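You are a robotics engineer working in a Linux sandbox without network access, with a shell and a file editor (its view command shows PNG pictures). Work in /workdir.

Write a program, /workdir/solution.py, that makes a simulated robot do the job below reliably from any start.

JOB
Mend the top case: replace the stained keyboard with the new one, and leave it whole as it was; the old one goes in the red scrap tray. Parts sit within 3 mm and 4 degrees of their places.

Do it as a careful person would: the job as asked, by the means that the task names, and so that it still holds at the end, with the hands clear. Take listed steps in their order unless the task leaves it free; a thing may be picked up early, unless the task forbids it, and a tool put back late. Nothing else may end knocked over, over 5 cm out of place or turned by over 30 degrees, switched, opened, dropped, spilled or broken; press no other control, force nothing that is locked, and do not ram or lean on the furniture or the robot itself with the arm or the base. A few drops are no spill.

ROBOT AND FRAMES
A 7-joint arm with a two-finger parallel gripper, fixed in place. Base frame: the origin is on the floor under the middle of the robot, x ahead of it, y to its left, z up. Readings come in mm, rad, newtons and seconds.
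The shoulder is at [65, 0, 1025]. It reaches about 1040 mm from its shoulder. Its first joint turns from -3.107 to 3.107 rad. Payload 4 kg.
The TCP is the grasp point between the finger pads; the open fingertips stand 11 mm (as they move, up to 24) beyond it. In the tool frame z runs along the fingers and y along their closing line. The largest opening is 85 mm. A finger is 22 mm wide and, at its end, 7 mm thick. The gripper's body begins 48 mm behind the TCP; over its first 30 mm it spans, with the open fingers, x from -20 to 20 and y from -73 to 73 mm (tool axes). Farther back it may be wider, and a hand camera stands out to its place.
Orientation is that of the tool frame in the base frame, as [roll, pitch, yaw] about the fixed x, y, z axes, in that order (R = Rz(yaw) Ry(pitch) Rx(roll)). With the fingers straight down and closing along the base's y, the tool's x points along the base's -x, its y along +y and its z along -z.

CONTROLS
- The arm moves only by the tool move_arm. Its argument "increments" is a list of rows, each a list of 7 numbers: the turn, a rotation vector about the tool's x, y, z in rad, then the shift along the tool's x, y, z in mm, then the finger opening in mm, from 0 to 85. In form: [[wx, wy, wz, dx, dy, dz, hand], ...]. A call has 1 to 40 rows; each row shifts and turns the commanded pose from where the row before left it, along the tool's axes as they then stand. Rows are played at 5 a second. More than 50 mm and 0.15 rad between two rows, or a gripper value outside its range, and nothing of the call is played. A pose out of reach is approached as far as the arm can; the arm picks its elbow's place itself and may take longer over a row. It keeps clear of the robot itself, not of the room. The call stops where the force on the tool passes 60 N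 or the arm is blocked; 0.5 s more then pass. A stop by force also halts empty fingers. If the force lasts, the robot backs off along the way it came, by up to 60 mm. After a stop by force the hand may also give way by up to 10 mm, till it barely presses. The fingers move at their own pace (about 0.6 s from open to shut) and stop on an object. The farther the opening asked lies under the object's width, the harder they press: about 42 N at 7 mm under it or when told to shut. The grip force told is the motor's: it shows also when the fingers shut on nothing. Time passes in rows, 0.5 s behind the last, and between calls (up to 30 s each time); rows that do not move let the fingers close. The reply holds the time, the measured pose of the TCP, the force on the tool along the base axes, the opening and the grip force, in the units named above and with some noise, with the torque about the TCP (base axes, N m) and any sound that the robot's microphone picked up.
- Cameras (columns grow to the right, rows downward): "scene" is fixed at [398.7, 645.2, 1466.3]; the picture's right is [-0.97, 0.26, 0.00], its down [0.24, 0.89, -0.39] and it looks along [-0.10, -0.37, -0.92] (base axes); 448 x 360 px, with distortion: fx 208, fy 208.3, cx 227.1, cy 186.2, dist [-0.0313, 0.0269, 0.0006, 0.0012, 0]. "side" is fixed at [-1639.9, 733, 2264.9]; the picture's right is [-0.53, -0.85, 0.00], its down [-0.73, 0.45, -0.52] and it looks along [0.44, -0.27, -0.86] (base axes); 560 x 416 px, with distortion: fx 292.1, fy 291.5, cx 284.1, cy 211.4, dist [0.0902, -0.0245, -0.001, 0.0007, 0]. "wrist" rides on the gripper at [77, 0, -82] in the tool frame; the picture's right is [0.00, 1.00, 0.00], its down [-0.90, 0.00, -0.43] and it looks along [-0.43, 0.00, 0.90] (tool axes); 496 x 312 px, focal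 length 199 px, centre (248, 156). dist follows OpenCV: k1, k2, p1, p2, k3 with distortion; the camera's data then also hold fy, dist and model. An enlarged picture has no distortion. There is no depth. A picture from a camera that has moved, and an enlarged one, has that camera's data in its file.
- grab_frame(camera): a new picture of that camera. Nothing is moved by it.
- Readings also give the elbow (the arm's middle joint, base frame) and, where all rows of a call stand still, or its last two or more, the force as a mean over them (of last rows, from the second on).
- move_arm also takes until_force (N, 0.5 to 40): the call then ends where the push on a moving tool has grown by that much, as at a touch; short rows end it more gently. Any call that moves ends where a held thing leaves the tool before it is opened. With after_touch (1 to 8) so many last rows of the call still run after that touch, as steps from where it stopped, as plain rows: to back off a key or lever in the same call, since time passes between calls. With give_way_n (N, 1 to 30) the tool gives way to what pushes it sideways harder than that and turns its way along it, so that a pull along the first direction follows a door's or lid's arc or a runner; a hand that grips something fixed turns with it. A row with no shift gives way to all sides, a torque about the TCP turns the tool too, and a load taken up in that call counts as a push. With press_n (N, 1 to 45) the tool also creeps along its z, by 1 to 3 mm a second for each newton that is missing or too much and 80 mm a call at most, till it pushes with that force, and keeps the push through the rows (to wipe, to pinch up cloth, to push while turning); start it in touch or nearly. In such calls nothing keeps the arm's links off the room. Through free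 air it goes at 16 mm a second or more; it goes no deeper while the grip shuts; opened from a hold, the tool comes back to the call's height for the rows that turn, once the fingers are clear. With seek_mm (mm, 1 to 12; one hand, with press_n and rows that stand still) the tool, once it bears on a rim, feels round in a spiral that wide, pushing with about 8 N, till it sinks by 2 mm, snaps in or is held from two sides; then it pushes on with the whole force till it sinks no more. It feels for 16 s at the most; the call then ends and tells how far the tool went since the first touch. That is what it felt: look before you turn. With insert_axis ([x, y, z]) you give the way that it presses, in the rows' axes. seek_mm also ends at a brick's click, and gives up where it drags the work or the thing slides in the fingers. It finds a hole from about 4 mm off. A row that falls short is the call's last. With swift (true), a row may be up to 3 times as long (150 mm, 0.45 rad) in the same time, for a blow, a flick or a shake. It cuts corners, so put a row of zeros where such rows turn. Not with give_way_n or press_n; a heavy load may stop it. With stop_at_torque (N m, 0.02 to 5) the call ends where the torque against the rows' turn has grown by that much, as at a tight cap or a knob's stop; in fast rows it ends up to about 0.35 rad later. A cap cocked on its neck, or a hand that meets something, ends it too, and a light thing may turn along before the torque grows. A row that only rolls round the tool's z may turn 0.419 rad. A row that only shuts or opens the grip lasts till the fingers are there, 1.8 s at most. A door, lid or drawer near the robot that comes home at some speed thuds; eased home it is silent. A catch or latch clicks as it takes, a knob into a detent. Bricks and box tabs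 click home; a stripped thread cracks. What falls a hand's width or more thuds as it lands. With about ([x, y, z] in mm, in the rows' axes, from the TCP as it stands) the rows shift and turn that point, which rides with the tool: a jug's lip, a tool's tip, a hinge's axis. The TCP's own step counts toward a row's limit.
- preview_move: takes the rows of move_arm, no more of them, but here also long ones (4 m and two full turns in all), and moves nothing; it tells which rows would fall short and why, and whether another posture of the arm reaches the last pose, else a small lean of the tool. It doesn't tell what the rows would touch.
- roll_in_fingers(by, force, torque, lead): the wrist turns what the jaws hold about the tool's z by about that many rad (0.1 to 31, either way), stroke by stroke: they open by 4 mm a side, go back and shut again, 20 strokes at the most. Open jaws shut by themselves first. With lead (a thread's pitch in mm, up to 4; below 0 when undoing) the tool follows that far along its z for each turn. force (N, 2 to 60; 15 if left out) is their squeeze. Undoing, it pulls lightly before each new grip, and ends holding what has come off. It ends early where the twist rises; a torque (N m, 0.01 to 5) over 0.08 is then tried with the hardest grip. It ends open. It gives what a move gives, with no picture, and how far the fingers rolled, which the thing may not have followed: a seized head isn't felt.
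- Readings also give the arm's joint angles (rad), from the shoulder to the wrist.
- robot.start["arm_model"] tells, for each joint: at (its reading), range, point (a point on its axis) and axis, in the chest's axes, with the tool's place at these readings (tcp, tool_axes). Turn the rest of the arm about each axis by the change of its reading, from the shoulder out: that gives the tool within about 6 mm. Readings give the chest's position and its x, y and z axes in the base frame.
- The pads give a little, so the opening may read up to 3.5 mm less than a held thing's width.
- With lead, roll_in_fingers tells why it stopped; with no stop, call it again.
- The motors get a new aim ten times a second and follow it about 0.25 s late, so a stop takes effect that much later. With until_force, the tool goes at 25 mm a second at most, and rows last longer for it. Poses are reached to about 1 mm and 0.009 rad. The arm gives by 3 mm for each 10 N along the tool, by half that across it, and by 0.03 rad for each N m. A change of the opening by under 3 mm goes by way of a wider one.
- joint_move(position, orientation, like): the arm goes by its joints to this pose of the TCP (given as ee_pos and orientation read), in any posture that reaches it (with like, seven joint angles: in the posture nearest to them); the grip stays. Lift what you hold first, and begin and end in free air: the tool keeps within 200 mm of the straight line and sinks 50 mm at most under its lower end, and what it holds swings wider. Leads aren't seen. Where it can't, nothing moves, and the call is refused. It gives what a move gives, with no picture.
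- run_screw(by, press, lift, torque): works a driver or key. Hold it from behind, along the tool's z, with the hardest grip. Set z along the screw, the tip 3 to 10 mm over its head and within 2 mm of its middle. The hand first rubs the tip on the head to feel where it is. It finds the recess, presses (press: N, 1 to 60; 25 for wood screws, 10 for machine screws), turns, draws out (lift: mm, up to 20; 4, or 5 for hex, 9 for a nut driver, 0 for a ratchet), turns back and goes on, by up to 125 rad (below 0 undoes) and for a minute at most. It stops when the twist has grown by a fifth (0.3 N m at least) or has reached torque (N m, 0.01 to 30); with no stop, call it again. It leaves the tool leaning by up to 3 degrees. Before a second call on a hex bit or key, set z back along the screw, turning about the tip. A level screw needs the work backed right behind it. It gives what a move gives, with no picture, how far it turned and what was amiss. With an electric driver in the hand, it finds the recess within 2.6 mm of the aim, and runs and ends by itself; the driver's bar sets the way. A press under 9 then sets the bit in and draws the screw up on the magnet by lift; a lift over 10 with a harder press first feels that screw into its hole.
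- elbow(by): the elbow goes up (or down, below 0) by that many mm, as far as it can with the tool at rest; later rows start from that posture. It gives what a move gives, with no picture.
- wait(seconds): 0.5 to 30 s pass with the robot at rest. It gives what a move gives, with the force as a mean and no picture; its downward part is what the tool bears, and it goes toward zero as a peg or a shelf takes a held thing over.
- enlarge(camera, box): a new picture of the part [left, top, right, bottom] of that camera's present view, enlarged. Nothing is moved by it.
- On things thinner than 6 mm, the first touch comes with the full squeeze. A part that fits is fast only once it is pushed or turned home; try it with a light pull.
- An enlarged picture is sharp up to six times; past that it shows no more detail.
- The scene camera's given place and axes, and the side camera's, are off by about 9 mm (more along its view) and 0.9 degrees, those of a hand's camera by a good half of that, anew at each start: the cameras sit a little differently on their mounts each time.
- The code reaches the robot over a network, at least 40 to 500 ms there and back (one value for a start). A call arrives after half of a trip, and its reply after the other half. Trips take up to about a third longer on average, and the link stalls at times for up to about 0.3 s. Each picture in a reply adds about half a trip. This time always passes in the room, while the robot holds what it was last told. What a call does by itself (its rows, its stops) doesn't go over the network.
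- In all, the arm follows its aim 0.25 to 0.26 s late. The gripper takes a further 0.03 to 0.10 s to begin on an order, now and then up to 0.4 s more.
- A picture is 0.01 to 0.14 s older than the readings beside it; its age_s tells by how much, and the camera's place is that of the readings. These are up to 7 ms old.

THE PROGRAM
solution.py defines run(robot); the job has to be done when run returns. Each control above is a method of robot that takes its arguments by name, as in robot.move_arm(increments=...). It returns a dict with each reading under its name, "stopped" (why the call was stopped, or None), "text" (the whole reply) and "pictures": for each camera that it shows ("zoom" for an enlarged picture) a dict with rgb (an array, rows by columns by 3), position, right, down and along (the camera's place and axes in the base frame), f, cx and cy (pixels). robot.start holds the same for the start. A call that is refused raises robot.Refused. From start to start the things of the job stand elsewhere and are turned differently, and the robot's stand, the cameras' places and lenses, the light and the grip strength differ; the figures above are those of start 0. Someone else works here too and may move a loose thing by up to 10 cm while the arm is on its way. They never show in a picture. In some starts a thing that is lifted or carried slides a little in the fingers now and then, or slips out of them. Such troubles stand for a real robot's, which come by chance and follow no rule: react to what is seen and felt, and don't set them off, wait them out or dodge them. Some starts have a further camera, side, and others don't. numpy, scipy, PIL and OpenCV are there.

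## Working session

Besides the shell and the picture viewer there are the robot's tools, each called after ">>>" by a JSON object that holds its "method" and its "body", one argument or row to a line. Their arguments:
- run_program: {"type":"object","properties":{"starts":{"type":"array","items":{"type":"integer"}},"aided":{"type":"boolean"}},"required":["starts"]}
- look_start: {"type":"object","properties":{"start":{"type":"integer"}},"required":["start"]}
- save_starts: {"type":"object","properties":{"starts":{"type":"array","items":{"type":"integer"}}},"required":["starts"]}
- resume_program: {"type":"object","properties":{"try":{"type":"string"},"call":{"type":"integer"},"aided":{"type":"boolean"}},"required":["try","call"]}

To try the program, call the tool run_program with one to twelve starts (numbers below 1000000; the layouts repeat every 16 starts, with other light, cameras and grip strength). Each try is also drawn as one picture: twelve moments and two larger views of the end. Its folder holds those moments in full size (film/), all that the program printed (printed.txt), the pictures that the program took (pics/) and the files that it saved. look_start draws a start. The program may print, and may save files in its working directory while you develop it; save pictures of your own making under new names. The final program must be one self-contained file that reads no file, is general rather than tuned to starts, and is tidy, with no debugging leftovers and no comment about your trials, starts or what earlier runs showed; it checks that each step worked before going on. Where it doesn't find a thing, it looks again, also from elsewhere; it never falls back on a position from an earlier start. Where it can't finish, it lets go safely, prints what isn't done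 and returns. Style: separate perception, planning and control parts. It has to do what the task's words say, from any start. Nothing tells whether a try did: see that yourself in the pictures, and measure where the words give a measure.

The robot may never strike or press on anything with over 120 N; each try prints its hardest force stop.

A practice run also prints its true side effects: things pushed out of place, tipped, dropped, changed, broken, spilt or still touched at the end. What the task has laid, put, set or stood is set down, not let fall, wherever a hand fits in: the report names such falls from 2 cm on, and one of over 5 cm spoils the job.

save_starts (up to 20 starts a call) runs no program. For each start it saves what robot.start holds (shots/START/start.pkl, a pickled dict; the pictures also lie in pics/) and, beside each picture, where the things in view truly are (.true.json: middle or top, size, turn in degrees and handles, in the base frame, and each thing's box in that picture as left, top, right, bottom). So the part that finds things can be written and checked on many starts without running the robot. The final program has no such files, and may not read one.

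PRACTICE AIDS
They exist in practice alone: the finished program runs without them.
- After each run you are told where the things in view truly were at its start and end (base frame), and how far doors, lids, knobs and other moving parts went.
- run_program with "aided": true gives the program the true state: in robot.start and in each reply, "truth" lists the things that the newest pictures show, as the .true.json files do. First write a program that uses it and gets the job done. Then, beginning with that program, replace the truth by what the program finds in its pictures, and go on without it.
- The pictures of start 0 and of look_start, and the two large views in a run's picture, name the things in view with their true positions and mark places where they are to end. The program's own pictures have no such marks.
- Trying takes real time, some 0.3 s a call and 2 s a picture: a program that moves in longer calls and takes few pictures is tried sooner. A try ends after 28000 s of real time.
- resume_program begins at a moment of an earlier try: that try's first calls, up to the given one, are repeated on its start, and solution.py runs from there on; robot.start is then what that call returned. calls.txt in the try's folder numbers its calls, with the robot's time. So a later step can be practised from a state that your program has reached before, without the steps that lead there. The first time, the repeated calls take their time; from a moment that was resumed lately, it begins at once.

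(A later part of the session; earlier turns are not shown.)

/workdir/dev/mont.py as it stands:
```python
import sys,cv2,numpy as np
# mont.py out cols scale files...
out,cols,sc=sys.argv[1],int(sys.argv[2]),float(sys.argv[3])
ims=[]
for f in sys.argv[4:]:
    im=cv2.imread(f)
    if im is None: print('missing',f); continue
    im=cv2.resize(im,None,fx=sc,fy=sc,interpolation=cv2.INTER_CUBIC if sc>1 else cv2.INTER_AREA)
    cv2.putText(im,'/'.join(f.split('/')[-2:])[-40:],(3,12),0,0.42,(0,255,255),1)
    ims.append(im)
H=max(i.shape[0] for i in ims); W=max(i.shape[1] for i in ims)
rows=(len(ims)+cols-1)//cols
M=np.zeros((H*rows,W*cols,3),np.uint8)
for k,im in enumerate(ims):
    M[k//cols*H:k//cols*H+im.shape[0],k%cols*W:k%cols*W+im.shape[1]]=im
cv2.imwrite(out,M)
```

>>> {"method": "run_program", "body": {
  "starts": [1]
}}

```text
start 1: the program ran to its end; ended at 85 s after 80 calls; force stops 0; side effects: none; picture: runs/006_start1/film.png
truly, at the start (base frame, mm): new keyboard middle [637.0, 397.0, 751.0], turned 173.0 degrees; backing plate middle [525.0, 90.0, 764.0], turned -90.0 degrees; steel bracket middle [525.0, 243.0, 765.0], turned -90.0 degrees; retaining cap middle [481.0, 254.0, 767.0], turned -90.0 degrees; retaining cap middle [569.0, 254.0, 767.0], turned -90.0 degrees; retaining cap middle [481.0, -74.0, 766.0], turned -90.0 degrees; retaining cap middle [569.0, -74.0, 766.0], turned -90.0 degrees; stained keyboard middle [525.0, 90.0, 764.0], turned -90.0 degrees; red scrap tray top [465.0, -233.0, 744.0], turned -92.0 degrees; leaflet middle [768.0, 44.0, 873.0], turned -88.0 degrees
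truly, at the end (base frame, mm): new keyboard middle [637.0, 397.0, 751.0], turned 173.0 degrees; backing plate middle [525.0, 90.0, 764.0], turned -90.0 degrees; steel bracket middle [525.0, 243.0, 765.0], turned -90.0 degrees; retaining cap middle [569.0, -74.0, 766.0], turned -90.0 degrees; stained keyboard middle [524.0, 89.0, 764.0], turned -90.0 degrees; red scrap tray top [465.0, -233.0, 744.0], turned -92.0 degrees; red scrap tray middle [465.0, -233.0, 752.0], turned -92.0 degrees; leaflet middle [768.0, 44.0, 873.0], turned -88.0 degrees
, -0.6, -0.4] w 30.2 0.1 None t 57.5
go [569. 254. 810.] -> [574.8, 244.5, 804.0] [-3.141, 0.028, 0.015] F [0.4, -0.5, -0.6] w 30.2 0.1 None t 60.2
  err [-5.8  9.5  6. ]
go [563.2 263.5 816. ] -> [569.4, 253.7, 809.5] [-3.141, 0.028, 0.015] F [0.6, 0.2, 0.1] w 30.2 0.1 None t 61.4
  err [-0.4  0.3  0.5]
go [562.8 263.8 816.5] -> [569.3, 253.6, 809.3] [-3.141, 0.028, 0.015] F [0.1, -0.8, 0.3] w 30.2 0.0 None t 62.5
  err [-0.3  0.4  0.7]
go [562.5 264.2 817.2] -> [568.5, 254.4, 810.4] [-3.141, 0.028, 0.015] F [0.8, 0.5, 0.1] w 30.2 0.0 None t 63.7
  err [ 0.5 -0.4 -0.4]
go [563.  263.8 816.8] -> [569.4, 255.1, 809.1] [-3.141, 0.029, 0.015] F [-0.4, 0.3, 0.5] w 30.2 0.1 None t 64.8
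  err [-0.4 -1.1  0.9]
go [562.6 262.7 817.7] -> [568.7, 252.8, 810.3] [-3.141, 0.028, 0.015] F [0.9, 0.2, -0.3] w 30.2 0.0 None t 66.0
go [562.6 262.7 814.7] -> [568.8, 252.9, 807.5] [-3.141, 0.028, 0.015] F [-0.5, -0.3, -0.3] w 30.2 0.0 None t 67.5
go [562.6 262.7 811.7] -> [568.9, 253.0, 804.6] [-3.141, 0.029, 0.015] F [0.0, 0.6, 0.3] w 30.2 0.1 None t 69.0
go [562.6 262.7 808.7] -> [568.8, 253.0, 801.4] [-3.141, 0.029, 0.015] F [1.2, 0.0, 0.1] w 30.2 0.1 None t 70.6
go [562.6 262.7 838.7] -> [569.1, 253.3, 831.6] [-3.14, 0.028, 0.015] F [-0.6, -0.4, -0.2] w 30.2 0.1 None t 71.5
go [313.  90. 800.] -> [317.9, 81.0, 802.7] [3.142, 0.026, 0.016] F [0.1, -0.2, 0.0] w 30.2 0.1 None t 73.8
  err [-4.9  9.  -2.7]
go [308.1  99.  797.3] -> [313.5, 89.9, 799.3] [3.141, 0.028, 0.016] F [0.6, -0.4, 0.9] w 30.2 0.0 None t 75.0
  err [-0.5  0.1  0.7]
go [307.6  99.1 798. ] -> [313.5, 89.7, 799.3] [3.141, 0.028, 0.016] F [-0.5, -0.2, 0.1] w 30.2 0.0 None t 76.1
  err [-0.5  0.3  0.7]
go [307.1  99.4 798.7] -> [312.8, 90.4, 800.1] [3.141, 0.028, 0.016] F [0.6, 0.5, 0.5] w 30.2 0.1 None t 77.3
  err [ 0.2 -0.4 -0.1]
go [307.3  99.  798.6] -> [312.6, 89.9, 800.0] [3.141, 0.028, 0.016] F [0.1, 0.4, -0.3] w 30.2 0.0 None t 78.4
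  err [0.4 0.1 0. ]
go [307.7  99.1 798.6] -> [312.7, 89.9, 800.1] [3.141, 0.028, 0.016] F [0.3, -0.1, -1.0] w 30.2 0.0 None t 79.6
go [307.7  99.1 795.6] -> [312.7, 89.6, 797.5] [3.141, 0.028, 0.016] F [-0.2, 0.3, 0.0] w 30.2 0.0 None t 81.1
go [307.7  99.1 792.6] -> [313.4, 89.9, 793.4] [3.141, 0.03, 0.016] F [-0.2, -0.3, -0.3] w 30.2 0.0 None t 82.6
go [307.7  99.1 789.6] -> [313.1, 90.1, 790.6] [3.141, 0.03, 0.016] F [0.5, -0.7, 0.2] w 30.2 0.1 None t 84.2
go [307.7  99.1 819.6] -> [313.2, 90.2, 821.1] [-3.141, 0.026, 0.016] F [-0.1, 0.2, 0.6] w 30.2 0.2 None t 85.1
```

```bash
cd /workdir/runs/006_start1; head -24 printed.txt | cut -c1-420; python3 /workdir/dev/mont.py /workdir/pics/a.png 4 0.9 v?.png v2_*.png
```

```text
go [480.1  90.  913.1] -> [477.3, 88.8, 912.8] [-3.14, -0.438, 3.14] F [-0.6, 0.2, -0.7] w 0.0 29.6 None t 2.0
go [485.  105.7 926.6] -> [484.7, 105.9, 926.1] [-3.14, -0.354, 1.569] F [-0.1, 0.2, 0.6] w 0.0 28.6 None t 7.6
go [479.9  89.4 913.1] -> [480.2, 89.6, 913.4] [-3.141, -0.433, 0.016] F [-0.1, 1.3, -0.9] w 0.0 29.5 None t 13.2
go [528.   88.7 918. ] -> [527.4, 89.2, 918.1] [-3.14, 0.001, 0.018] F [0.4, -0.8, -0.4] w 0.0 29.3 None t 17.8
go [481.1  74.1 926.6] -> [481.0, 74.3, 926.8] [-3.14, -0.344, -1.482] F [0.0, -0.2, 0.2] w 0.0 30.1 None t 23.9
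go [509.9 209.4 793.1] -> [510.7, 209.7, 792.8] [3.142, -0.436, 0.015] F [0.1, -0.6, 0.2] w 0.0 29.8 None t 29.3
go [509.9 -30.6 793.1] -> [509.5, -29.1, 794.2] [3.142, -0.436, 0.015] F [-0.9, -0.2, -0.8] w 0.0 30.3 None t 32.9
go [458.7  89.9 847.7] -> [464.7, 82.3, 843.5] [3.141, -0.667, 0.012] F [-0.1, -1.0, 0.8] w 0.0 29.9 None t 41.0
go [569. -74. 810.] -> [571.9, -83.0, 803.6] [-3.14, 0.029, 0.015] F [-0.9, -0.2, -0.3] w 30.2 0.1 None t 46.1
  err [-2.9  9.   6.4]
go [566.1 -65.  816.4] -> [570.7, -74.3, 810.1] [-3.141, 0.028, 0.015] F [-0.4, -0.4, -0.3] w 30.2 0.2 None t 47.3
  err [-1.7  0.3 -0.1]
go [564.4 -64.7 816.3] -> [569.2, -74.3, 809.9] [-3.141, 0.028, 0.015] F [0.3, 0.3, 1.0] w 30.2 0.1 None t 48.4
  err [-0.2  0.3  0.1]
go [564.2 -64.4 816.4] -> [569.1, -74.2, 809.8] [-3.141, 0.028, 0.015] F [0.6, 0.2, 1.1] w 30.2 0.1 None t 49.6
  err [-0.1  0.2  0.2]
go [564.1 -64.2 816.6] -> [568.6, -73.6, 810.2] [-3.141, 0.028, 0.015] F [-0.6, -1.3, -0.7] w 30.2 0.1 None t 50.7
  err [ 0.4 -0.4 -0.2]
go [564.5 -64.6 816.4] -> [569.3, -74.0, 810.3] [-3.141, 0.028, 0.014] F [-1.0, -0.3, -0.9] w 30.2 0.1 None t 51.8
go [564.5 -64.6 813.4] -> [569.2, -74.1, 806.9] [-3.141, 0.029, 0.015] F [0.8, 0.2, 0.3] w 30.2 0.1 None t 53.4
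go [564.5 -64.6 810.4] -> [569.0, -74.1, 802.8] [-3.141, 0.029, 0.015] F [0.2, 0.5, 0.2] w 30.2 0.0 None t 54.9
go [564.5 -64.6 807.4] -> [568.9, -74.0, 800.4] [-3.141, 0.028, 0.015] F [0.5, 0.2, 0.8] w 30.2 0.1 None t 56.5
go [564.5 -64.6 837.4] -> [568.9, -74.5, 831.5] [-3.141, 0.028, 0.014] F [0.0, -0.6, -0.4] w 30.2 0.1 None t 57.5
go [569. 254. 810.] -> [574.8, 244.5, 804.0] [-3.141, 0.028, 0.015] F [0.4, -0.5, -0.6] w 30.2 0.1 None t 60.2
```

View /workdir/pics/a.png

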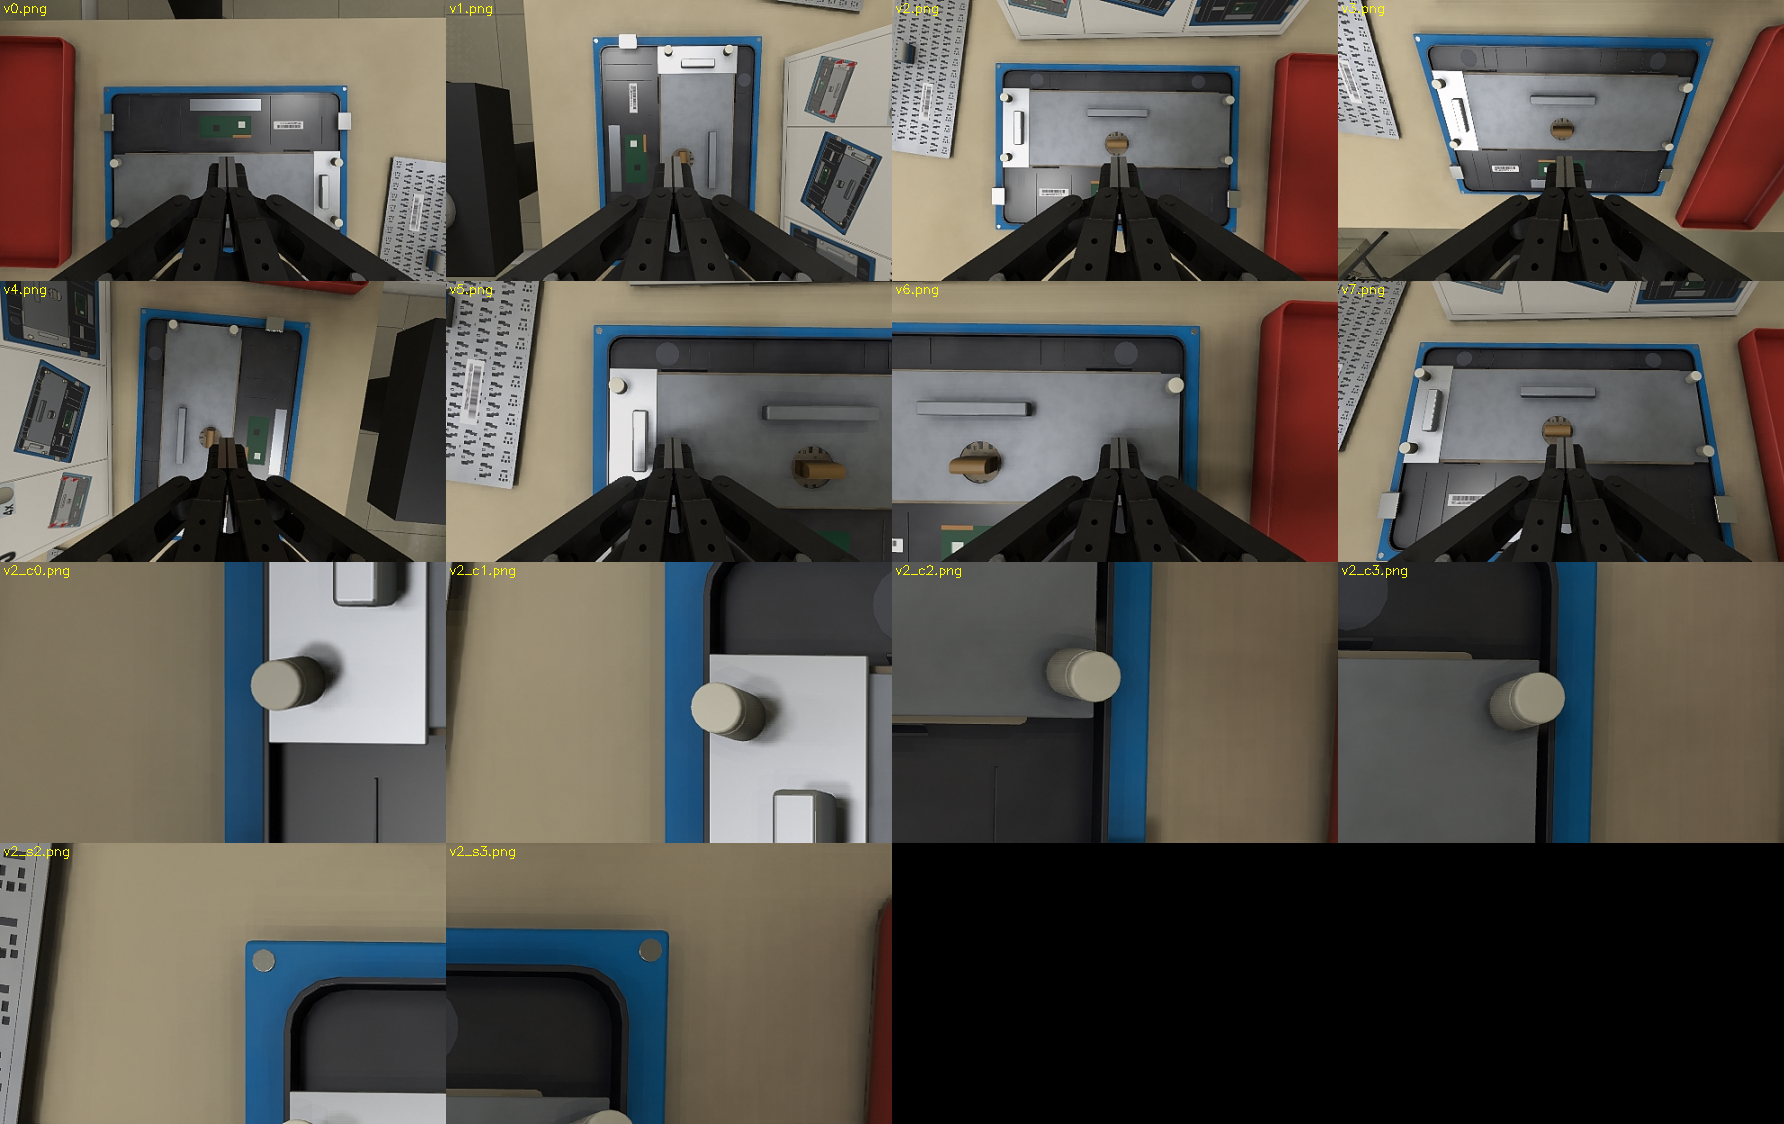

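```bash
cd /workdir; cat > dev/ba0.py <<'E'
import pickle,glob,numpy as np,cv2
from scipy.optimize import least_squares
from scipy.spatial.transform import Rotation as Rot
from scipy import ndimage as ndi
D='runs/006_start1/'
obs=[]
def camT(p):
    T=np.eye(4); R=np.stack([p['right'],p['down'],p['along']],1); u,s,vt=np.linalg.svd(R); T[:3,:3]=u@vt; T[:3,3]=p['position']; return T
for f in sorted(glob.glob(D+'v?_s?.pkl')):
    p=pickle.load(open(f,'rb')); im=p['rgb'].astype(float)
    b=cv2.GaussianBlur((im[...,2]-im[...,0])/(im[...,2]+im[...,0]+10),(0,0),1)
    blue=b>0.3
    holes=ndi.binary_fill_holes(blue)&~blue
    l,n=ndi.label(holes)
    for i in range(1,n+1):
        m=l==i
        if 80<m.sum()<3000:
            ys,xs=np.nonzero(m); ev=np.linalg.eigvalsh(np.cov(xs,ys))
            if ev[0]/ev[1]>0.2: obs.append((f[-9:-4],int(f[-5]),p,np.array([xs.mean(),ys.mean()]),m.sum()))
print([(o[0],o[4]) for o in obs]); print({k:v for k,v in obs[0][2].items() if k!='rgb'})
def res(x,off=0.5):
    Dm=np.eye(4); Dm[:3,:3]=Rot.from_rotvec(x[:3]).as_matrix(); Dm[:3,3]=x[3:6]
    r=[]
    for n,i,p,q,a in obs:
        T=np.linalg.inv(camT(p)@Dm); P=np.r_[x[7+2*i:9+2*i],x[6],1]; c=T@P
        r+=list((np.array([p['cx'],p['cy']])+p['f']*c[:2]/c[2]-(q+off))*c[2]/p['f'])
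    return np.array(r)
x0=np.r_[np.zeros(6),750,359,276,359,-96,613,276,613,-96]
s=least_squares(res,x0,loss='soft_l1',f_scale=0.2); print(s.x.round(4)); r=res(s.x).reshape(-1,2)
for o,e in zip(obs,r): print(o[0],e.round(2))
J=s.jac; print('sd',(np.sqrt(np.diag(np.linalg.inv(J.T@J)))*r.std()).round(4))
# nominal mount
for s_ in range(0,16,3):
    d=pickle.load(open(f'shots/{s_}/start.pkl','rb')); m=d['arm_model']; T=np.eye(4); T[:3,:3]=Rot.from_euler('xyz',d['orientation']).as_matrix(); T[:3,3]=d['ee_pos']
    M=np.linalg.inv(T)@camT(d['pictures']['wrist']); print(M[:3,3].round(2),M[:3,2].round(4),M[:3,0].round(4))
E
python3 dev/ba0.py
```

```text
[('v0_s0', np.int64(518)), ('v0_s1', np.int64(492)), ('v1_s0', np.int64(568)), ('v1_s2', np.int64(549)), ('v2_s2', np.int64(520)), ('v2_s3', np.int64(505)), ('v3_s2', np.int64(865)), ('v3_s3', np.int64(869)), ('v4_s1', np.int64(545)), ('v4_s3', np.int64(565)), ('v5_s2', np.int64(1598)), ('v6_s3', np.int64(1536)), ('v7_s2', np.int64(600)), ('v7_s3', np.int64(602))]
{'position': array([ 441.7,   89.1, 1018.8]), 'right': array([-9.e-04,  1.e+00, -1.e-03]), 'down': array([1.e+00, 9.e-04, 5.e-03]), 'along': array([ 5.e-03, -9.e-04, -1.e+00]), 'f': 1201.1, 'cx': -586.7, 'cy': 534.0, 'age_s': 0.021, 'ee': [477.3, 88.8, 912.8], 'ori': [-3.14, -0.438, 3.14]}
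[-5.300000e-03 -8.000000e-04  5.200000e-03 -2.592800e+00  2.928500e+00
 -1.373610e+01  7.504384e+02  3.674835e+02  2.769350e+02  3.677893e+02
 -9.688660e+01  6.211606e+02  2.769780e+02  6.213238e+02 -9.657460e+01]
v0_s0 [-0.03  0.09]
v0_s1 [0.09 0.18]
v1_s0 [-0.1  -0.03]
v1_s2 [-0.05  0.07]
v2_s2 [0.08 0.14]
v2_s3 [-0.02  0.09]
v3_s2 [-0.12 -0.14]
v3_s3 [-0.11  0.  ]
v4_s1 [ 0.21 -0.06]
v4_s3 [ 0.08 -0.06]
v5_s2 [-0.07  0.14]
v6_s3 [ 0.03 -0.04]
v7_s2 [ 0.03 -0.15]
v7_s3 [ 0.02 -0.33]
sd [0.0008 0.0005 0.0007 0.2022 0.2038 0.3221 0.2147 0.203  0.2057 0.2143
 0.2126 0.1856 0.2143 0.1921 0.2051]
[ 77.1   -0.11 -82.  ] [-4.301e-01 -1.000e-04  9.028e-01] [-1.1e-03  1.0e+00 -4.0e-04]
[ 77.1   -0.11 -81.9 ] [-0.43    0.0012  0.9028] [ 1.8e-03  1.0e+00 -5.0e-04]
[ 77.    -0.22 -82.  ] [-4.303e-01 -1.000e-04  9.027e-01] [1.e-03 1.e+00 6.e-04]
[ 76.7   -0.42 -82.  ] [-4.298e-01 -6.000e-04  9.029e-01] [-4.e-04  1.e+00  5.e-04]
[ 76.7   -0.09 -81.9 ] [-0.4311  0.0023  0.9023] [ 0.0022  1.     -0.0015]
[ 77.1    0.11 -82.1 ] [-4.298e-01  2.000e-04  9.029e-01] [-3.e-04  1.e+00 -4.e-04]
```

```bash
cd /workdir; cat > dev/meas.py <<'E'
import pickle,glob,numpy as np,cv2
from scipy.spatial.transform import Rotation as Rot
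def camT(p):
    T=np.eye(4); R=np.stack([p['right'],p['down'],p['along']],1); u,s,vt=np.linalg.svd(R); T[:3,:3]=u@vt; T[:3,3]=p['position']; return T
Dm=np.eye(4); Dm[:3,:3]=Rot.from_rotvec([-5.3e-3,-8e-4,5.2e-3]).as_matrix(); Dm[:3,3]=[-2.59,2.93,-13.74]
M=np.eye(4); s,c=0.4301,0.9028; M[:3,:3]=np.array([[0,1,0],[-c,0,-s],[-s,0,c]]).T; M[:3,3]=[77,0,-82]
def samp(p,P,T=None):
    T=np.linalg.inv((camT(p) if T is None else T)@Dm); c=P@T[:3,:3].T+T[:3,3]
    x=p['cx']-.5+p['f']*c[...,0]/c[...,2]; y=p['cy']-.5+p['f']*c[...,1]/c[...,2]
    return cv2.remap(p['rgb'],x.astype('f'),y.astype('f'),cv2.INTER_CUBIC)
def grid(im,a0,b0,S,step,flip):
    im=im.copy(); H,W=im.shape[:2]
    for a in np.arange(np.ceil(a0/step)*step,a0+W/S,step):
        x=int(round((a-a0)*S)); im[::4,x:x+1]=(255,0,255); cv2.putText(im,str(int(a)),(x+1,10),0,0.35,(255,255,0),1)
    for k in range(-100,100):
        b=k*step; y=int(round((b0-b)*S if flip else (b-b0)*S))
        if 0<=y<H: im[y:y+1,::4]=(255,0,255); cv2.putText(im,str(int(b)),(1,y-1),0,0.35,(255,255,0),1)
    return im
def top(f,u0,u1,v0,v1,z,S,step=10):
    p=pickle.load(open(f,'rb')); U,V=np.meshgrid(np.arange(u0,u1,1/S),np.arange(v1,v0,-1/S))
    return grid(samp(p,np.stack([525+V,90-U,0*U+z],-1)),u0,v1,S,step,True)
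def tool(f,x=11,S=3.5):
    p=pickle.load(open(f,'rb')); Y,Z=np.meshgrid(np.arange(-85,85,1/S),np.arange(-70,40,1/S))
    return grid((255*(samp(p,np.stack([0*Y+x,Y,Z],-1),M)/255.)**0.6).astype('u1'),-85,-70,S,10,False)
def show(ims,cols,out='pics/a.png'):
    H=max(i.shape[0] for i in ims); W=max(i.shape[1] for i in ims); rows=(len(ims)+cols-1)//cols
    Mo=np.zeros((H*rows,W*cols,3),np.uint8)
    for k,im in enumerate(ims): Mo[k//cols*H:k//cols*H+im.shape[0],k%cols*W:k%cols*W+im.shape[1]]=im
    cv2.imwrite(out,Mo[:,:,::-1])
if __name__=='__main__':
    show([tool('runs/006_start1/v1.pkl'),tool('runs/005_start1/pl1.pkl'),tool('runs/004_start1/tbl.pkl'),tool('runs/003_start1/kb.pkl')],2)
    show([top('runs/003_start1/top2.pkl',-210,210,-180,120,753,4,20)],1,'pics/b.png')
E
python3 dev/meas.py
```

```text
(no output)
```

View /workdir/pics/a.png

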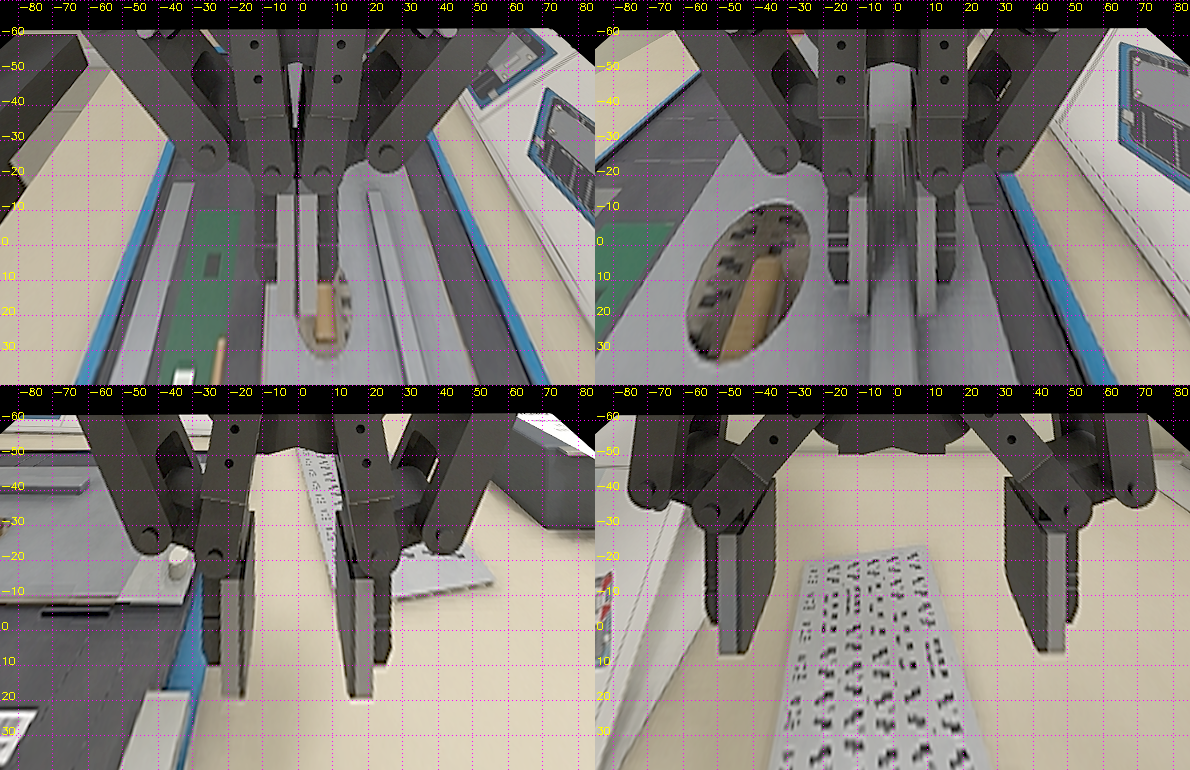

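View /workdir/pics/b.png

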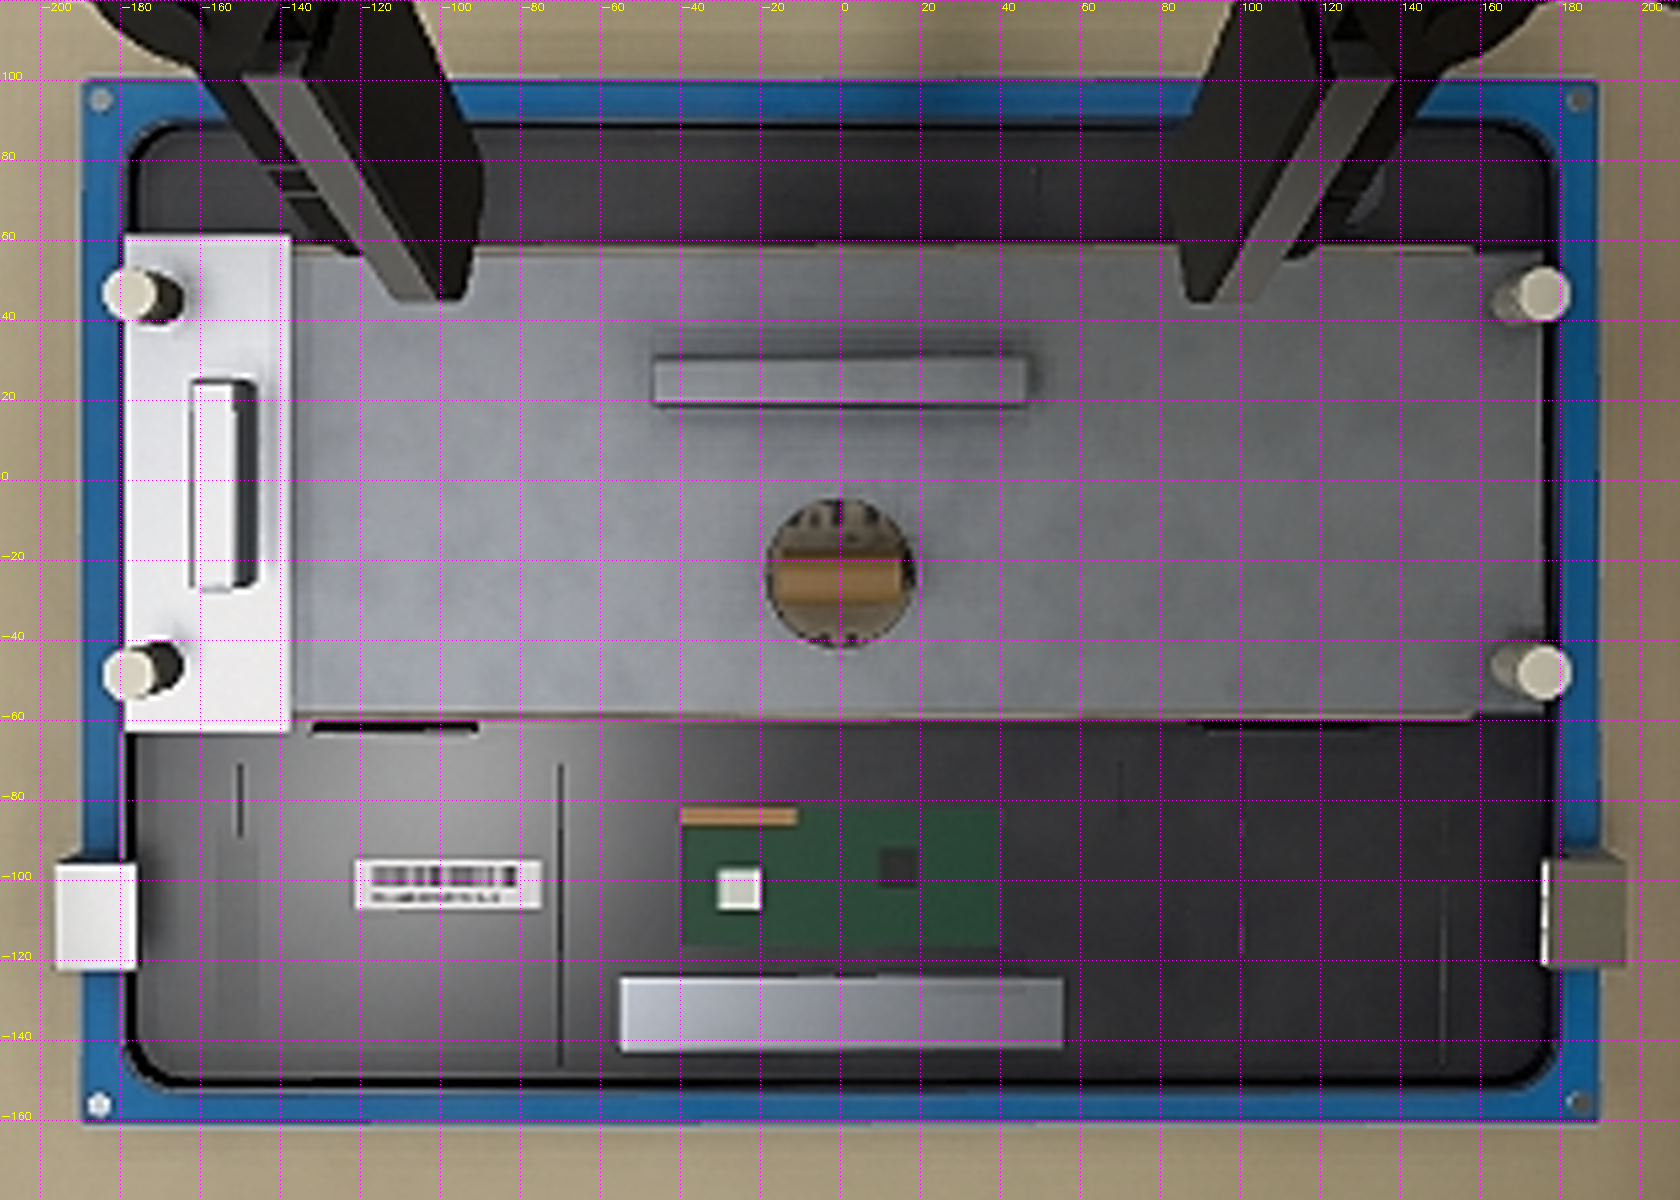

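```bash
mkdir -p /workdir/src; cd /workdir; cat > src/a_geometry.py <<'E'
"""Replace the stained keyboard of a laptop top case with the new one.

The stack comes apart from the top (four caps, bracket, backing plate, keyboard) and goes
together again in reverse. Lengths are in mm, angles in rad, poses are 4 x 4 matrices.
"""
from collections import namedtuple

import cv2
import numpy as np
from scipy import ndimage
from scipy.optimize import least_squares
from scipy.spatial.transform import Rotation

inv = np.linalg.inv
norm = np.linalg.norm


class Unfinished(Exception):
    """The job cannot go on."""


# ======================================================================================
# Geometry
# ======================================================================================

def frame(rotation=np.eye(3), position=(0, 0, 0)):
    pose = np.eye(4)
    pose[:3, :3], pose[:3, 3] = rotation, position
    return pose


def twist(values):
    """Pose from a rotation vector followed by a shift."""
    return frame(Rotation.from_rotvec(values[:3]).as_matrix(), values[3:6])


def untwist(pose):
    return np.r_[Rotation.from_matrix(pose[:3, :3]).as_rotvec(), pose[:3, 3]]


def flat(x=0.0, y=0.0, z=0.0, yaw=0.0):
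    return twist([0, 0, yaw, x, y, z])


def apply(pose, points):
    return np.asarray(points, float) @ pose[:3, :3].T + pose[:3, 3]


def raised(pose, by):
    return flat(z=by) @ pose


def yaw_of(pose):
    return np.arctan2(pose[1, 0], pose[0, 0])


def tilt_of(pose):
    return np.arccos(np.clip(pose[2, 2], -1, 1))


def wrap(angle):
    return (angle + np.pi) % (2 * np.pi) - np.pi


def unit(vectors):
    return vectors / np.maximum(norm(vectors, axis=-1, keepdims=True), 1e-9)


def corners(size):
    return np.array([[a * size[0] / 2, b * size[1] / 2, 0] for a in (-1, 1) for b in (-1, 1)])


def line_edge(start, end, piece):
    """Rows of middle, half tangent and outward normal; the inside lies to the left."""
    start, end = np.array(start, float), np.array(end, float)
    count = max(1, round(norm(end - start) / piece))
    half = (end - start) / (2 * count)
    outward = unit(np.cross(half, [0, 0, 1]))
    return np.array([[start + (2 * i + 1) * half, half, outward] for i in range(count)])


def box_edge(size, middle=(0, 0, 0), piece=16.0, rounding=2.0):
    x, y = size[0] / 2, size[1] / 2
    a, b = x - rounding, y - rounding
    sides = [((-a, -y), (a, -y)), ((x, -b), (x, b)), ((a, y), (-a, y)), ((-x, b), (-x, -b))]
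    return np.vstack([line_edge(np.add([*p, 0], middle), np.add([*q, 0], middle), piece)
                      for p, q in sides])


def round_edge(radius, middle=(0, 0, 0), count=24, hole=False):
    angles = np.arange(count) * 2 * np.pi / count
    out = np.stack([np.cos(angles), np.sin(angles), 0 * angles], 1)
    half = np.cross([0, 0, 1], out) * radius * np.pi / count
    return np.stack([middle + radius * out, half, -out if hole else out], 1)
E
cat > src/c_see.py <<'E'


# ======================================================================================
# Perception: pictures
# ======================================================================================

def camera_pose(picture):
    axes = np.stack([picture['right'], picture['down'], picture['along']], 1)
    return frame(Rotation.from_matrix(axes).as_matrix(), picture['position'])


class HandCamera:
    """The wrist camera's mount as given, and the correction that calibration finds."""

    def __init__(self, mount):
        self.mount = mount
        self.correction = np.eye(4)
        self.doubt = 7.0

    def in_tool(self):
        return self.mount @ self.correction


class View:
    """A picture that tells its colour at points of the room."""

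    def __init__(self, picture, hand=None, opening=0.0):
        self.rgb = np.asarray(picture['rgb'], np.float32)
        self.given = camera_pose(picture)
        self.focal = np.array([picture['f'], picture.get('fy', picture['f'])], float)
        self.centre = np.array([picture['cx'], picture['cy']], float)
        self.distortion = picture.get('dist')
        self.hand, self.opening = hand, opening

    @property
    def pose(self):
        return self.given @ self.hand.correction if self.hand else self.given

    @property
    def tool(self):
        return self.given @ inv(self.hand.mount)

    def pixels(self, points):
        local = apply(inv(self.pose), points)
        xy = local[..., :2] / np.maximum(local[..., 2:], 1e-3)
        if self.distortion is not None:
            k1, k2, p1, p2, k3 = self.distortion
            xy = np.clip(xy, -2, 2)
            x, y = xy[..., 0], xy[..., 1]
            r2 = x * x + y * y
            gain = np.where(r2 < 3, 1 + r2 * (k1 + r2 * (k2 + r2 * k3)), 9)
            xy = np.stack([x * gain + 2 * p1 * x * y + p2 * (r2 + 2 * x * x),
                           y * gain + 2 * p2 * x * y + p1 * (r2 + 2 * y * y)], -1)
        return np.clip(xy * self.focal + self.centre, -1e4, 1e4)

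    def behind_gripper(self, points):
        """True where the line of sight crosses the outline of the narrowly opened fingers."""
        eye = self.hand.in_tool()[:3, 3]
        rays = apply(inv(self.tool), points) - eye
        hits = eye + rays * ((eye[0] - FINGER_WIDTH / 2) / np.maximum(-rays[..., :1], 1e-3))
        y, z = np.abs(hits[..., 1]) - self.hand.doubt, hits[..., 2] - self.hand.doubt
        half = self.opening / 2
        outline = np.interp(z, [-62, -27, -17, -14, 11, 13, 21],
                            [62 + half / 3, half + 34, half + 30, half + 13, half + 12,
                             half + 7, half + 7])
        return (z < 21) & (y < outline)

    def sample(self, points):
        """Colours at a grid of points, and which of them the picture shows."""
        points = np.asarray(points, float)
        at = (self.pixels(points) - 0.5).astype(np.float32)
        height, width = self.rgb.shape[:2]
        shown = ((at >= 1) & (at <= [width - 2, height - 2])).all(-1)
        if self.hand:
            shown &= ~self.behind_gripper(points)
        rows = at.reshape(-1, at.shape[-2], 2)
        colours = cv2.remap(self.rgb, rows, None, cv2.INTER_CUBIC, borderMode=cv2.BORDER_REPLICATE)
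        return colours.reshape(points.shape), shown

    def grain(self, points):
        """Width of a pixel at these points."""
        return apply(inv(self.pose), points)[..., 2] / self.focal[0]

    def plan(self, pose, size, scale):
        """The xy plane of a pose, drawn true to scale: x by columns and y by rows."""
        x, y = (np.arange(-round(s / 2 / scale), round(s / 2 / scale) + 1) * scale for s in size)
        return self.sample(apply(pose, np.stack([*np.meshgrid(x, y), np.zeros((len(y), len(x)))], -1)))


# ======================================================================================
# Perception: fitting poses
# ======================================================================================

# Model points, each seen on a plane through the camera (normals in the camera's axes).
Marks = namedtuple('Marks', 'view points planes grain tried')
Fit = namedtuple('Fit', 'pose support')


def sight_planes(view, pose, points, along, across):
    to_camera = inv(view.pose) @ pose
    turn = to_camera[:3, :3].T
    planes = unit(np.cross(apply(to_camera, points), along @ turn))
    return planes * np.sign(np.sum(planes * (across @ turn), 1, keepdims=True))


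def peak_offset(before, peak, after):
    return np.clip(0.5 * (after - before) / np.maximum(2 * peak - before - after, 1e-9), -1, 1)


def edge_marks(view, pose, edge, span, tint=None):
    """Looks up to span to either side of each piece of a model edge for its picture.

    With a tint, the edge is where that colour falls most steeply. Without, it is the
    first clear change of colour that is met from the inside."""
    grain = view.grain(apply(pose, edge[:, 0]))
    edge, grain = edge[grain > 0], grain[grain > 0]
    if not len(edge):
        return Marks(view, np.zeros((0, 3)), np.zeros((0, 3)), grain, 0)
    middle, half, outward = edge[:, 0], edge[:, 1], edge[:, 2]
    pixel = np.median(grain)
    step = max(pixel / 3, span / 60)
    across = np.arange(-np.ceil(span / step) - 5, np.ceil(span / step) + 6) * step
    along = np.linspace(-0.9, 0.9, 9)
    grid = (middle[:, None, None] + along[:, None, None] * half[:, None, None]
            + across[:, None] * outward[:, None, None])
    colours, shown = view.sample(apply(pose, grid))
    shown = shown.all(1)
    slope = ndimage.gaussian_filter1d(np.median(colours, 1), 1.5, axis=1, order=1, mode='nearest')
    slope = (norm(slope, axis=2) if tint is None else -slope @ unit(np.array(tint, float))) * 3
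    inner = slope[:, 1:-1]
    peaks = (inner >= slope[:, :-2]) & (inner > slope[:, 2:]) & (np.abs(across[1:-1]) <= span)
    strength = np.where(peaks & shown[:, :-2] & shown[:, 2:], inner, 0)
    least = np.maximum(strength.max(1) * (0.3 if tint is None else 1), 3.0)
    clear = strength >= least[:, None]
    in_view = shown[:, np.abs(across) <= min(span, 3 * pixel)].all(1)
    rows = np.flatnonzero(clear.any(1) & in_view)
    at = clear[rows].argmax(1) + 1
    shift = across[at] + step * peak_offset(*(slope[rows, at + i] for i in (-1, 0, 1)))
    seen = middle[rows] + shift[:, None] * outward[rows]
    return Marks(view, middle[rows], sight_planes(view, pose, seen, half[rows], outward[rows]),
                 grain[rows], in_view.sum())


def misfit(marks, pose, correction=None):
    """Distance of each model point from its plane, in pixels."""
    camera = marks.view.pose if correction is None else marks.view.given @ correction
    off = np.sum(marks.planes * apply(inv(camera) @ pose, marks.points), 1)
    return off / np.hypot(marks.grain, 0.25)


def robust_solve(residuals, priors, count, width):
    """Least squares that gives up on residuals far beyond width."""
    values = np.zeros(count)
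    for scale in (4 * width, 2 * width, width):
        weights = 1 / (1 + (residuals(values) / scale) ** 2)
        values = least_squares(lambda v: np.r_[weights * residuals(v) / width, priors(v)], values,
                               x_scale='jac', max_nfev=6).x
    return values


def fit_pose(views, guess, measure, spans, slack):
    """Refines a pose. slack is how far each of its six values may be expected to be off."""
    pose, marks = guess, []
    for span in spans:
        marks = [measure(view, pose, span) for view in views]
        if sum(len(m.points) for m in marks) < 6:
            return Fit(guess, 0.0)
        start = pose
        change = robust_solve(
            lambda v: np.concatenate([misfit(m, start @ twist(v)) for m in marks]),
            lambda v: untwist(inv(guess) @ start @ twist(v)) / slack, 6,
            max(0.4, 0.15 * span / np.median(np.concatenate([m.grain for m in marks]))))
        pose = start @ twist(change)
    agree = sum((np.abs(misfit(m, pose)) < 0.8).sum() for m in marks)
    return Fit(pose, agree / max(sum(m.tried for m in marks), 12))


def calibrate(views, case, hand):
    """Finds the hand camera's true mount and the case's pose together, from the holder's edge."""
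    spread = 0.0
    for span in (20, 12, 6, 3, 2, 2):
        marks = [edge_marks(view, case, HOLDER_EDGE, span, BLUE) for view in views]
        start, correction = case, hand.correction

        def residuals(v):
            pose, mount = start @ flat(*v[:4]), correction @ twist(v[4:10])
            return np.concatenate([misfit(m, pose, mount) + spread + v[10] for m in marks])

        def priors(v):
            mount = untwist(correction @ twist(v[4:10]))
            return np.r_[mount / [0.03, 0.03, 0.03, 10, 10, 20], (spread + v[10]) / 0.1]

        values = robust_solve(residuals, priors, 11, max(0.3, 0.15 * span))
        support = (np.abs(residuals(values)) < 0.8).sum() / max(sum(m.tried for m in marks), 1)
        case, hand.correction = start @ flat(*values[:4]), correction @ twist(values[4:10])
        spread += values[10]
    hand.doubt = 2.0
    return Fit(case, support)
E
cat > dev/t_cal.py <<'E'
import pickle,glob,time
exec(open('src/a_geometry.py').read()); exec(open('src/c_see.py').read())
FINGER_WIDTH=22; BLUE=(-1,0,1)
s,c=0.4301,0.9028; M=frame(np.array([[0,1,0],[-c,0,-s],[-s,0,c]]).T,[77,0,-82])
D='runs/006_start1/'
def load(n,h,w=0): return View(pickle.load(open(n,'rb')),h,w)
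for tint in [(-1,0,1),(-1,0,0),(-1,-0.5,0)]:
  BLUE=tint
  for size in [(384,264),(383.5,263.5)]:
    HOLDER_EDGE=box_edge(size,(0,-30.5,0),rounding=12)
    h=HandCamera(M); views=[load(D+f'v{k}.pkl',h) for k in range(8)]
    t=time.time(); f=calibrate(views,flat(531,85,755,-np.pi/2+0.02),h)
    print(tint,size,untwist(h.correction).round(4),f.pose[:3,3].round(2),round(yaw_of(f.pose)+np.pi/2,4),round(f.support,2),round(time.time()-t,1))
    print('    ',[ (round(np.median(r),2),round(np.median(abs(r-np.median(r))),2)) for r in [misfit(edge_marks(v,f.pose,HOLDER_EDGE,2,BLUE),f.pose).astype(float) for v in views]].__repr__().replace('np.float64',''))
# zoomed: holder size
h.correction=twist([-5.3e-3,-8e-4,5.2e-3,-2.59,2.93,-13.74]); 
E=box_edge((384,264),(0,-30.5,0),piece=8,rounding=4)
acc={}
for n in sorted(glob.glob(D+'v?_*.pkl')):
    v=load(n,h); P=flat(525,90.1,750,-np.pi/2); m=edge_marks(v,P,E,2,(-1,0,1))
    r=-misfit(m,P)*np.hypot(m.grain,.25)
    for p,e in zip(m.points,r):
        k='u+' if p[0]>191 else 'u-' if p[0]<-191 else 'v+' if p[1]>0 else 'v-'
        acc.setdefault(k,[]).append(e)
print({k:(np.median(v).round(2),np.std(v).round(2),len(v)) for k,v in acc.items()})
E
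python3 dev/t_cal.py
```

```text
(-1, 0, 1) (384, 264) [-4.60000e-03 -8.00000e-04  5.70000e-03 -2.53680e+00  3.24580e+00
 -1.28687e+01] [524.87  90.19 748.61] 0.0001 0.96 1.2
     [((-0.08), (0.08)), ((-0.03), (0.06)), ((-0.06), (0.06)), ((-0.06), (0.1)), ((-0.03), (0.06)), ((-0.1), (0.04)), ((-0.11), (0.09)), ((0.06), (0.05))]
(-1, 0, 1) (383.5, 263.5) [-4.50000e-03 -1.00000e-03  5.60000e-03 -2.46610e+00  3.34380e+00
 -1.25973e+01] [524.86  90.2  748.59] 0.0001 0.96 1.2
     [((-0.16), (0.11)), ((-0.1), (0.09)), ((-0.11), (0.05)), ((-0.13), (0.09)), ((-0.12), (0.07)), ((-0.21), (0.06)), ((-0.19), (0.11)), ((0.03), (0.06))]
(-1, 0, 0) (384, 264) [-4.80000e-03 -7.00000e-04  5.40000e-03 -2.54510e+00  3.21520e+00
 -1.25561e+01] [524.95  90.06 748.36] -0.0 0.96 0.8
     [((-0.17), (0.11)), ((-0.09), (0.09)), ((-0.16), (0.1)), ((-0.12), (0.11)), ((-0.05), (0.05)), ((-0.23), (0.12)), ((-0.21), (0.14)), ((0.01), (0.05))]
(-1, 0, 0) (383.5, 263.5) [-4.70000e-03 -1.20000e-03  5.40000e-03 -2.38350e+00  3.30030e+00
 -1.22868e+01] [524.95  90.06 748.34] -0.0 0.96 0.9
     [((-0.22), (0.12)), ((-0.16), (0.1)), ((-0.21), (0.09)), ((-0.18), (0.11)), ((-0.13), (0.08)), ((-0.28), (0.12)), ((-0.28), (0.21)), ((-0.01), (0.05))]
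(-1, -0.5, 0) (384, 264) [-4.80000e-03 -7.00000e-04  5.40000e-03 -2.54170e+00  3.19470e+00
 -1.25133e+01] [524.96  90.05 748.33] -0.0 0.96 0.8
     [((-0.18), (0.11)), ((-0.09), (0.09)), ((-0.16), (0.09)), ((-0.11), (0.1)), ((-0.05), (0.04)), ((-0.24), (0.12)), ((-0.21), (0.14)), ((0.01), (0.05))]
(-1, -0.5, 0) (383.5, 263.5) [-4.70000e-03 -1.20000e-03  5.30000e-03 -2.36910e+00  3.28440e+00
 -1.22507e+01] [524.95  90.05 748.29] -0.0 0.96 0.9
     [((-0.23), (0.12)), ((-0.19), (0.09)), ((-0.21), (0.1)), ((-0.19), (0.11)), ((-0.14), (0.08)), ((-0.3), (0.12)), ((-0.29), (0.22)), ((-0.02), (0.06))]
{'u-': (np.float64(0.02), np.float64(0.16), 117), 'u+': (np.float64(-0.13), np.float64(0.12), 115), 'v-': (np.float64(0.31), np.float64(0.24), 20), 'v+': (np.float64(0.04), np.float64(0.27), 57)}
```

```bash
cd /workdir; cat > dev/t_cal2.py <<'E'
exec(open('dev/t_cal.py').read().split('for tint')[0])
# pose noise between pictures of one stand
for k in range(8):
    ps=[camera_pose(pickle.load(open(n,'rb'))) for n in [D+f'v{k}.pkl']+sorted(glob.glob(D+f'v{k}_*.pkl'))]
    d=np.array([untwist(inv(ps[-1])@p) for p in ps]); print(k,'first',d[0].round(4),'sd',d[1:].std(0).round(4))
HOLDER_EDGE=box_edge((384,264),(0,-30.5,0),rounding=12)
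for use in [range(8),range(7),range(5)]:
    h=HandCamera(M); views=[load(D+f'v{k}.pkl',h) for k in use]
    f=calibrate(views,flat(531,85,755,-np.pi/2+0.02),h)
    print(untwist(h.correction).round(4),f.pose[:3,3].round(2))
# per-view camera-only residual pose under the point calibration
h.correction=twist([-5.3e-3,-8e-4,5.2e-3,-2.59,2.93,-13.74])
for k in range(8):
    v=load(D+f'v{k}.pkl',h); P=flat(525,90.1,750,-np.pi/2)
    f=fit_pose([v],P,lambda v,p,s:edge_marks(v,p,HOLDER_EDGE,s,BLUE),(3,2,2),np.array([.001,.001,.01,3,3,3]))
    print(k,untwist(inv(P)@f.pose).round(4),round(f.support,2))
E
python3 dev/t_cal2.py
```

```text
0 first [ 0.0002  0.     -0.      0.0001 -0.0005  0.1   ] sd [0. 0. 0. 0. 0. 0.]
1 first [-0.0001  0.0002  0.0001  0.      0.      0.    ] sd [0.     0.0001 0.     0.0001 0.0039 0.0431]
2 first [-0.      0.0001  0.      0.0001 -0.0014  0.1   ] sd [0.0001 0.0001 0.     0.     0.0005 0.0373]
3 first [-0.0003  0.      0.0001  0.0003 -0.0432  0.0902] sd [0.0001 0.     0.     0.0001 0.0216 0.0451]
4 first [ 0.0002  0.     -0.     -0.1087  0.09    0.0092] sd [0.0001 0.0001 0.     0.     0.     0.    ]
5 first [-0.      0.0001 -0.0001  0.     -0.      0.    ] sd [0.0001 0.     0.     0.     0.0005 0.05  ]
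6 first [ 0.0001  0.0001 -0.      0.1     0.0017  0.    ] sd [0.     0.     0.     0.     0.0005 0.05  ]
7 first [ 1.000e-04 -0.000e+00 -1.000e-04 -1.015e-01  9.610e-02 -2.150e-02] sd [0.     0.0001 0.     0.0471 0.0102 0.046 ]
[-4.60000e-03 -8.00000e-04  5.70000e-03 -2.53680e+00  3.24580e+00
 -1.28687e+01] [524.87  90.19 748.61]
[-5.30000e-03 -9.00000e-04  5.60000e-03 -2.50960e+00  3.12080e+00
 -1.31797e+01] [524.89  90.18 749.01]
[-4.80000e-03 -9.00000e-04  2.70000e-03 -2.55930e+00  3.29870e+00
 -1.33453e+01] [524.92  90.37 749.14]
0 [-1.000e-04  0.000e+00  6.000e-04 -7.780e-02 -5.056e-01 -4.524e-01] 0.92
1 [-0.000e+00  1.000e-04 -3.000e-04 -3.026e-01 -1.609e-01 -4.717e-01] 0.98
2 [-0.      0.      0.0006 -0.211   0.087  -0.4008] 0.96
3 [-2.000e-04  0.000e+00  1.100e-03  9.100e-03  3.180e-01 -3.572e-01] 0.95
4 [-0.     -0.      0.0012 -0.0562  0.0583 -0.3195] 0.96
5 [-0.     -0.     -0.0001 -0.0758 -0.0852  0.0076] 1.0
6 [-0.      0.      0.0006 -0.1081 -0.1515 -0.0898] 1.0
7 [-1.000e-04  0.000e+00  1.000e-04 -1.910e-01 -3.241e-01 -5.454e-01] 0.94
```

```bash
cd /workdir; cat > dev/t_geo.py <<'E'
import sys; sys.path.insert(0,'dev')
from meas import *
R3='runs/003_start1/';R5='runs/005_start1/';R6='runs/006_start1/'
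show([top(R5+'br0a.pkl',-178,-130,15,65,761.7,9,5),top(R3+'br.pkl',-175,-125,-30,30,771,8,5),top(R3+'br.pkl',-175,-125,-30,30,761.7,8,5),top(R6+'v2_c3.pkl',140,190,30,70,760,9,5),
top(R3+'midz.pkl',-55,55,-48,40,760,4.5,5),top(R3+'midz.pkl',-55,55,-48,40,770,4.5,5),top(R5+'kb0z.pkl',-25,25,-50,5,758,9,5),top(R5+'kb0z.pkl',-25,25,-50,5,772,9,5),
top(R5+'empty0.pkl',125,185,15,70,758,8,5),top(R5+'empty0.pkl',125,185,15,70,769,8,5),top(R5+'empty3.pkl',-185,-125,-70,-15,758,8,5),top(R5+'empty3.pkl',-185,-125,-70,-15,769,8,5)],4)
im=cv2.imread('pics/a.png'); im[-500:]=(255*(im[-500:]/255.)**0.6).astype('u1'); cv2.imwrite('pics/a.png',im)
E
python3 dev/t_geo.py
```

```text
(no output)
```

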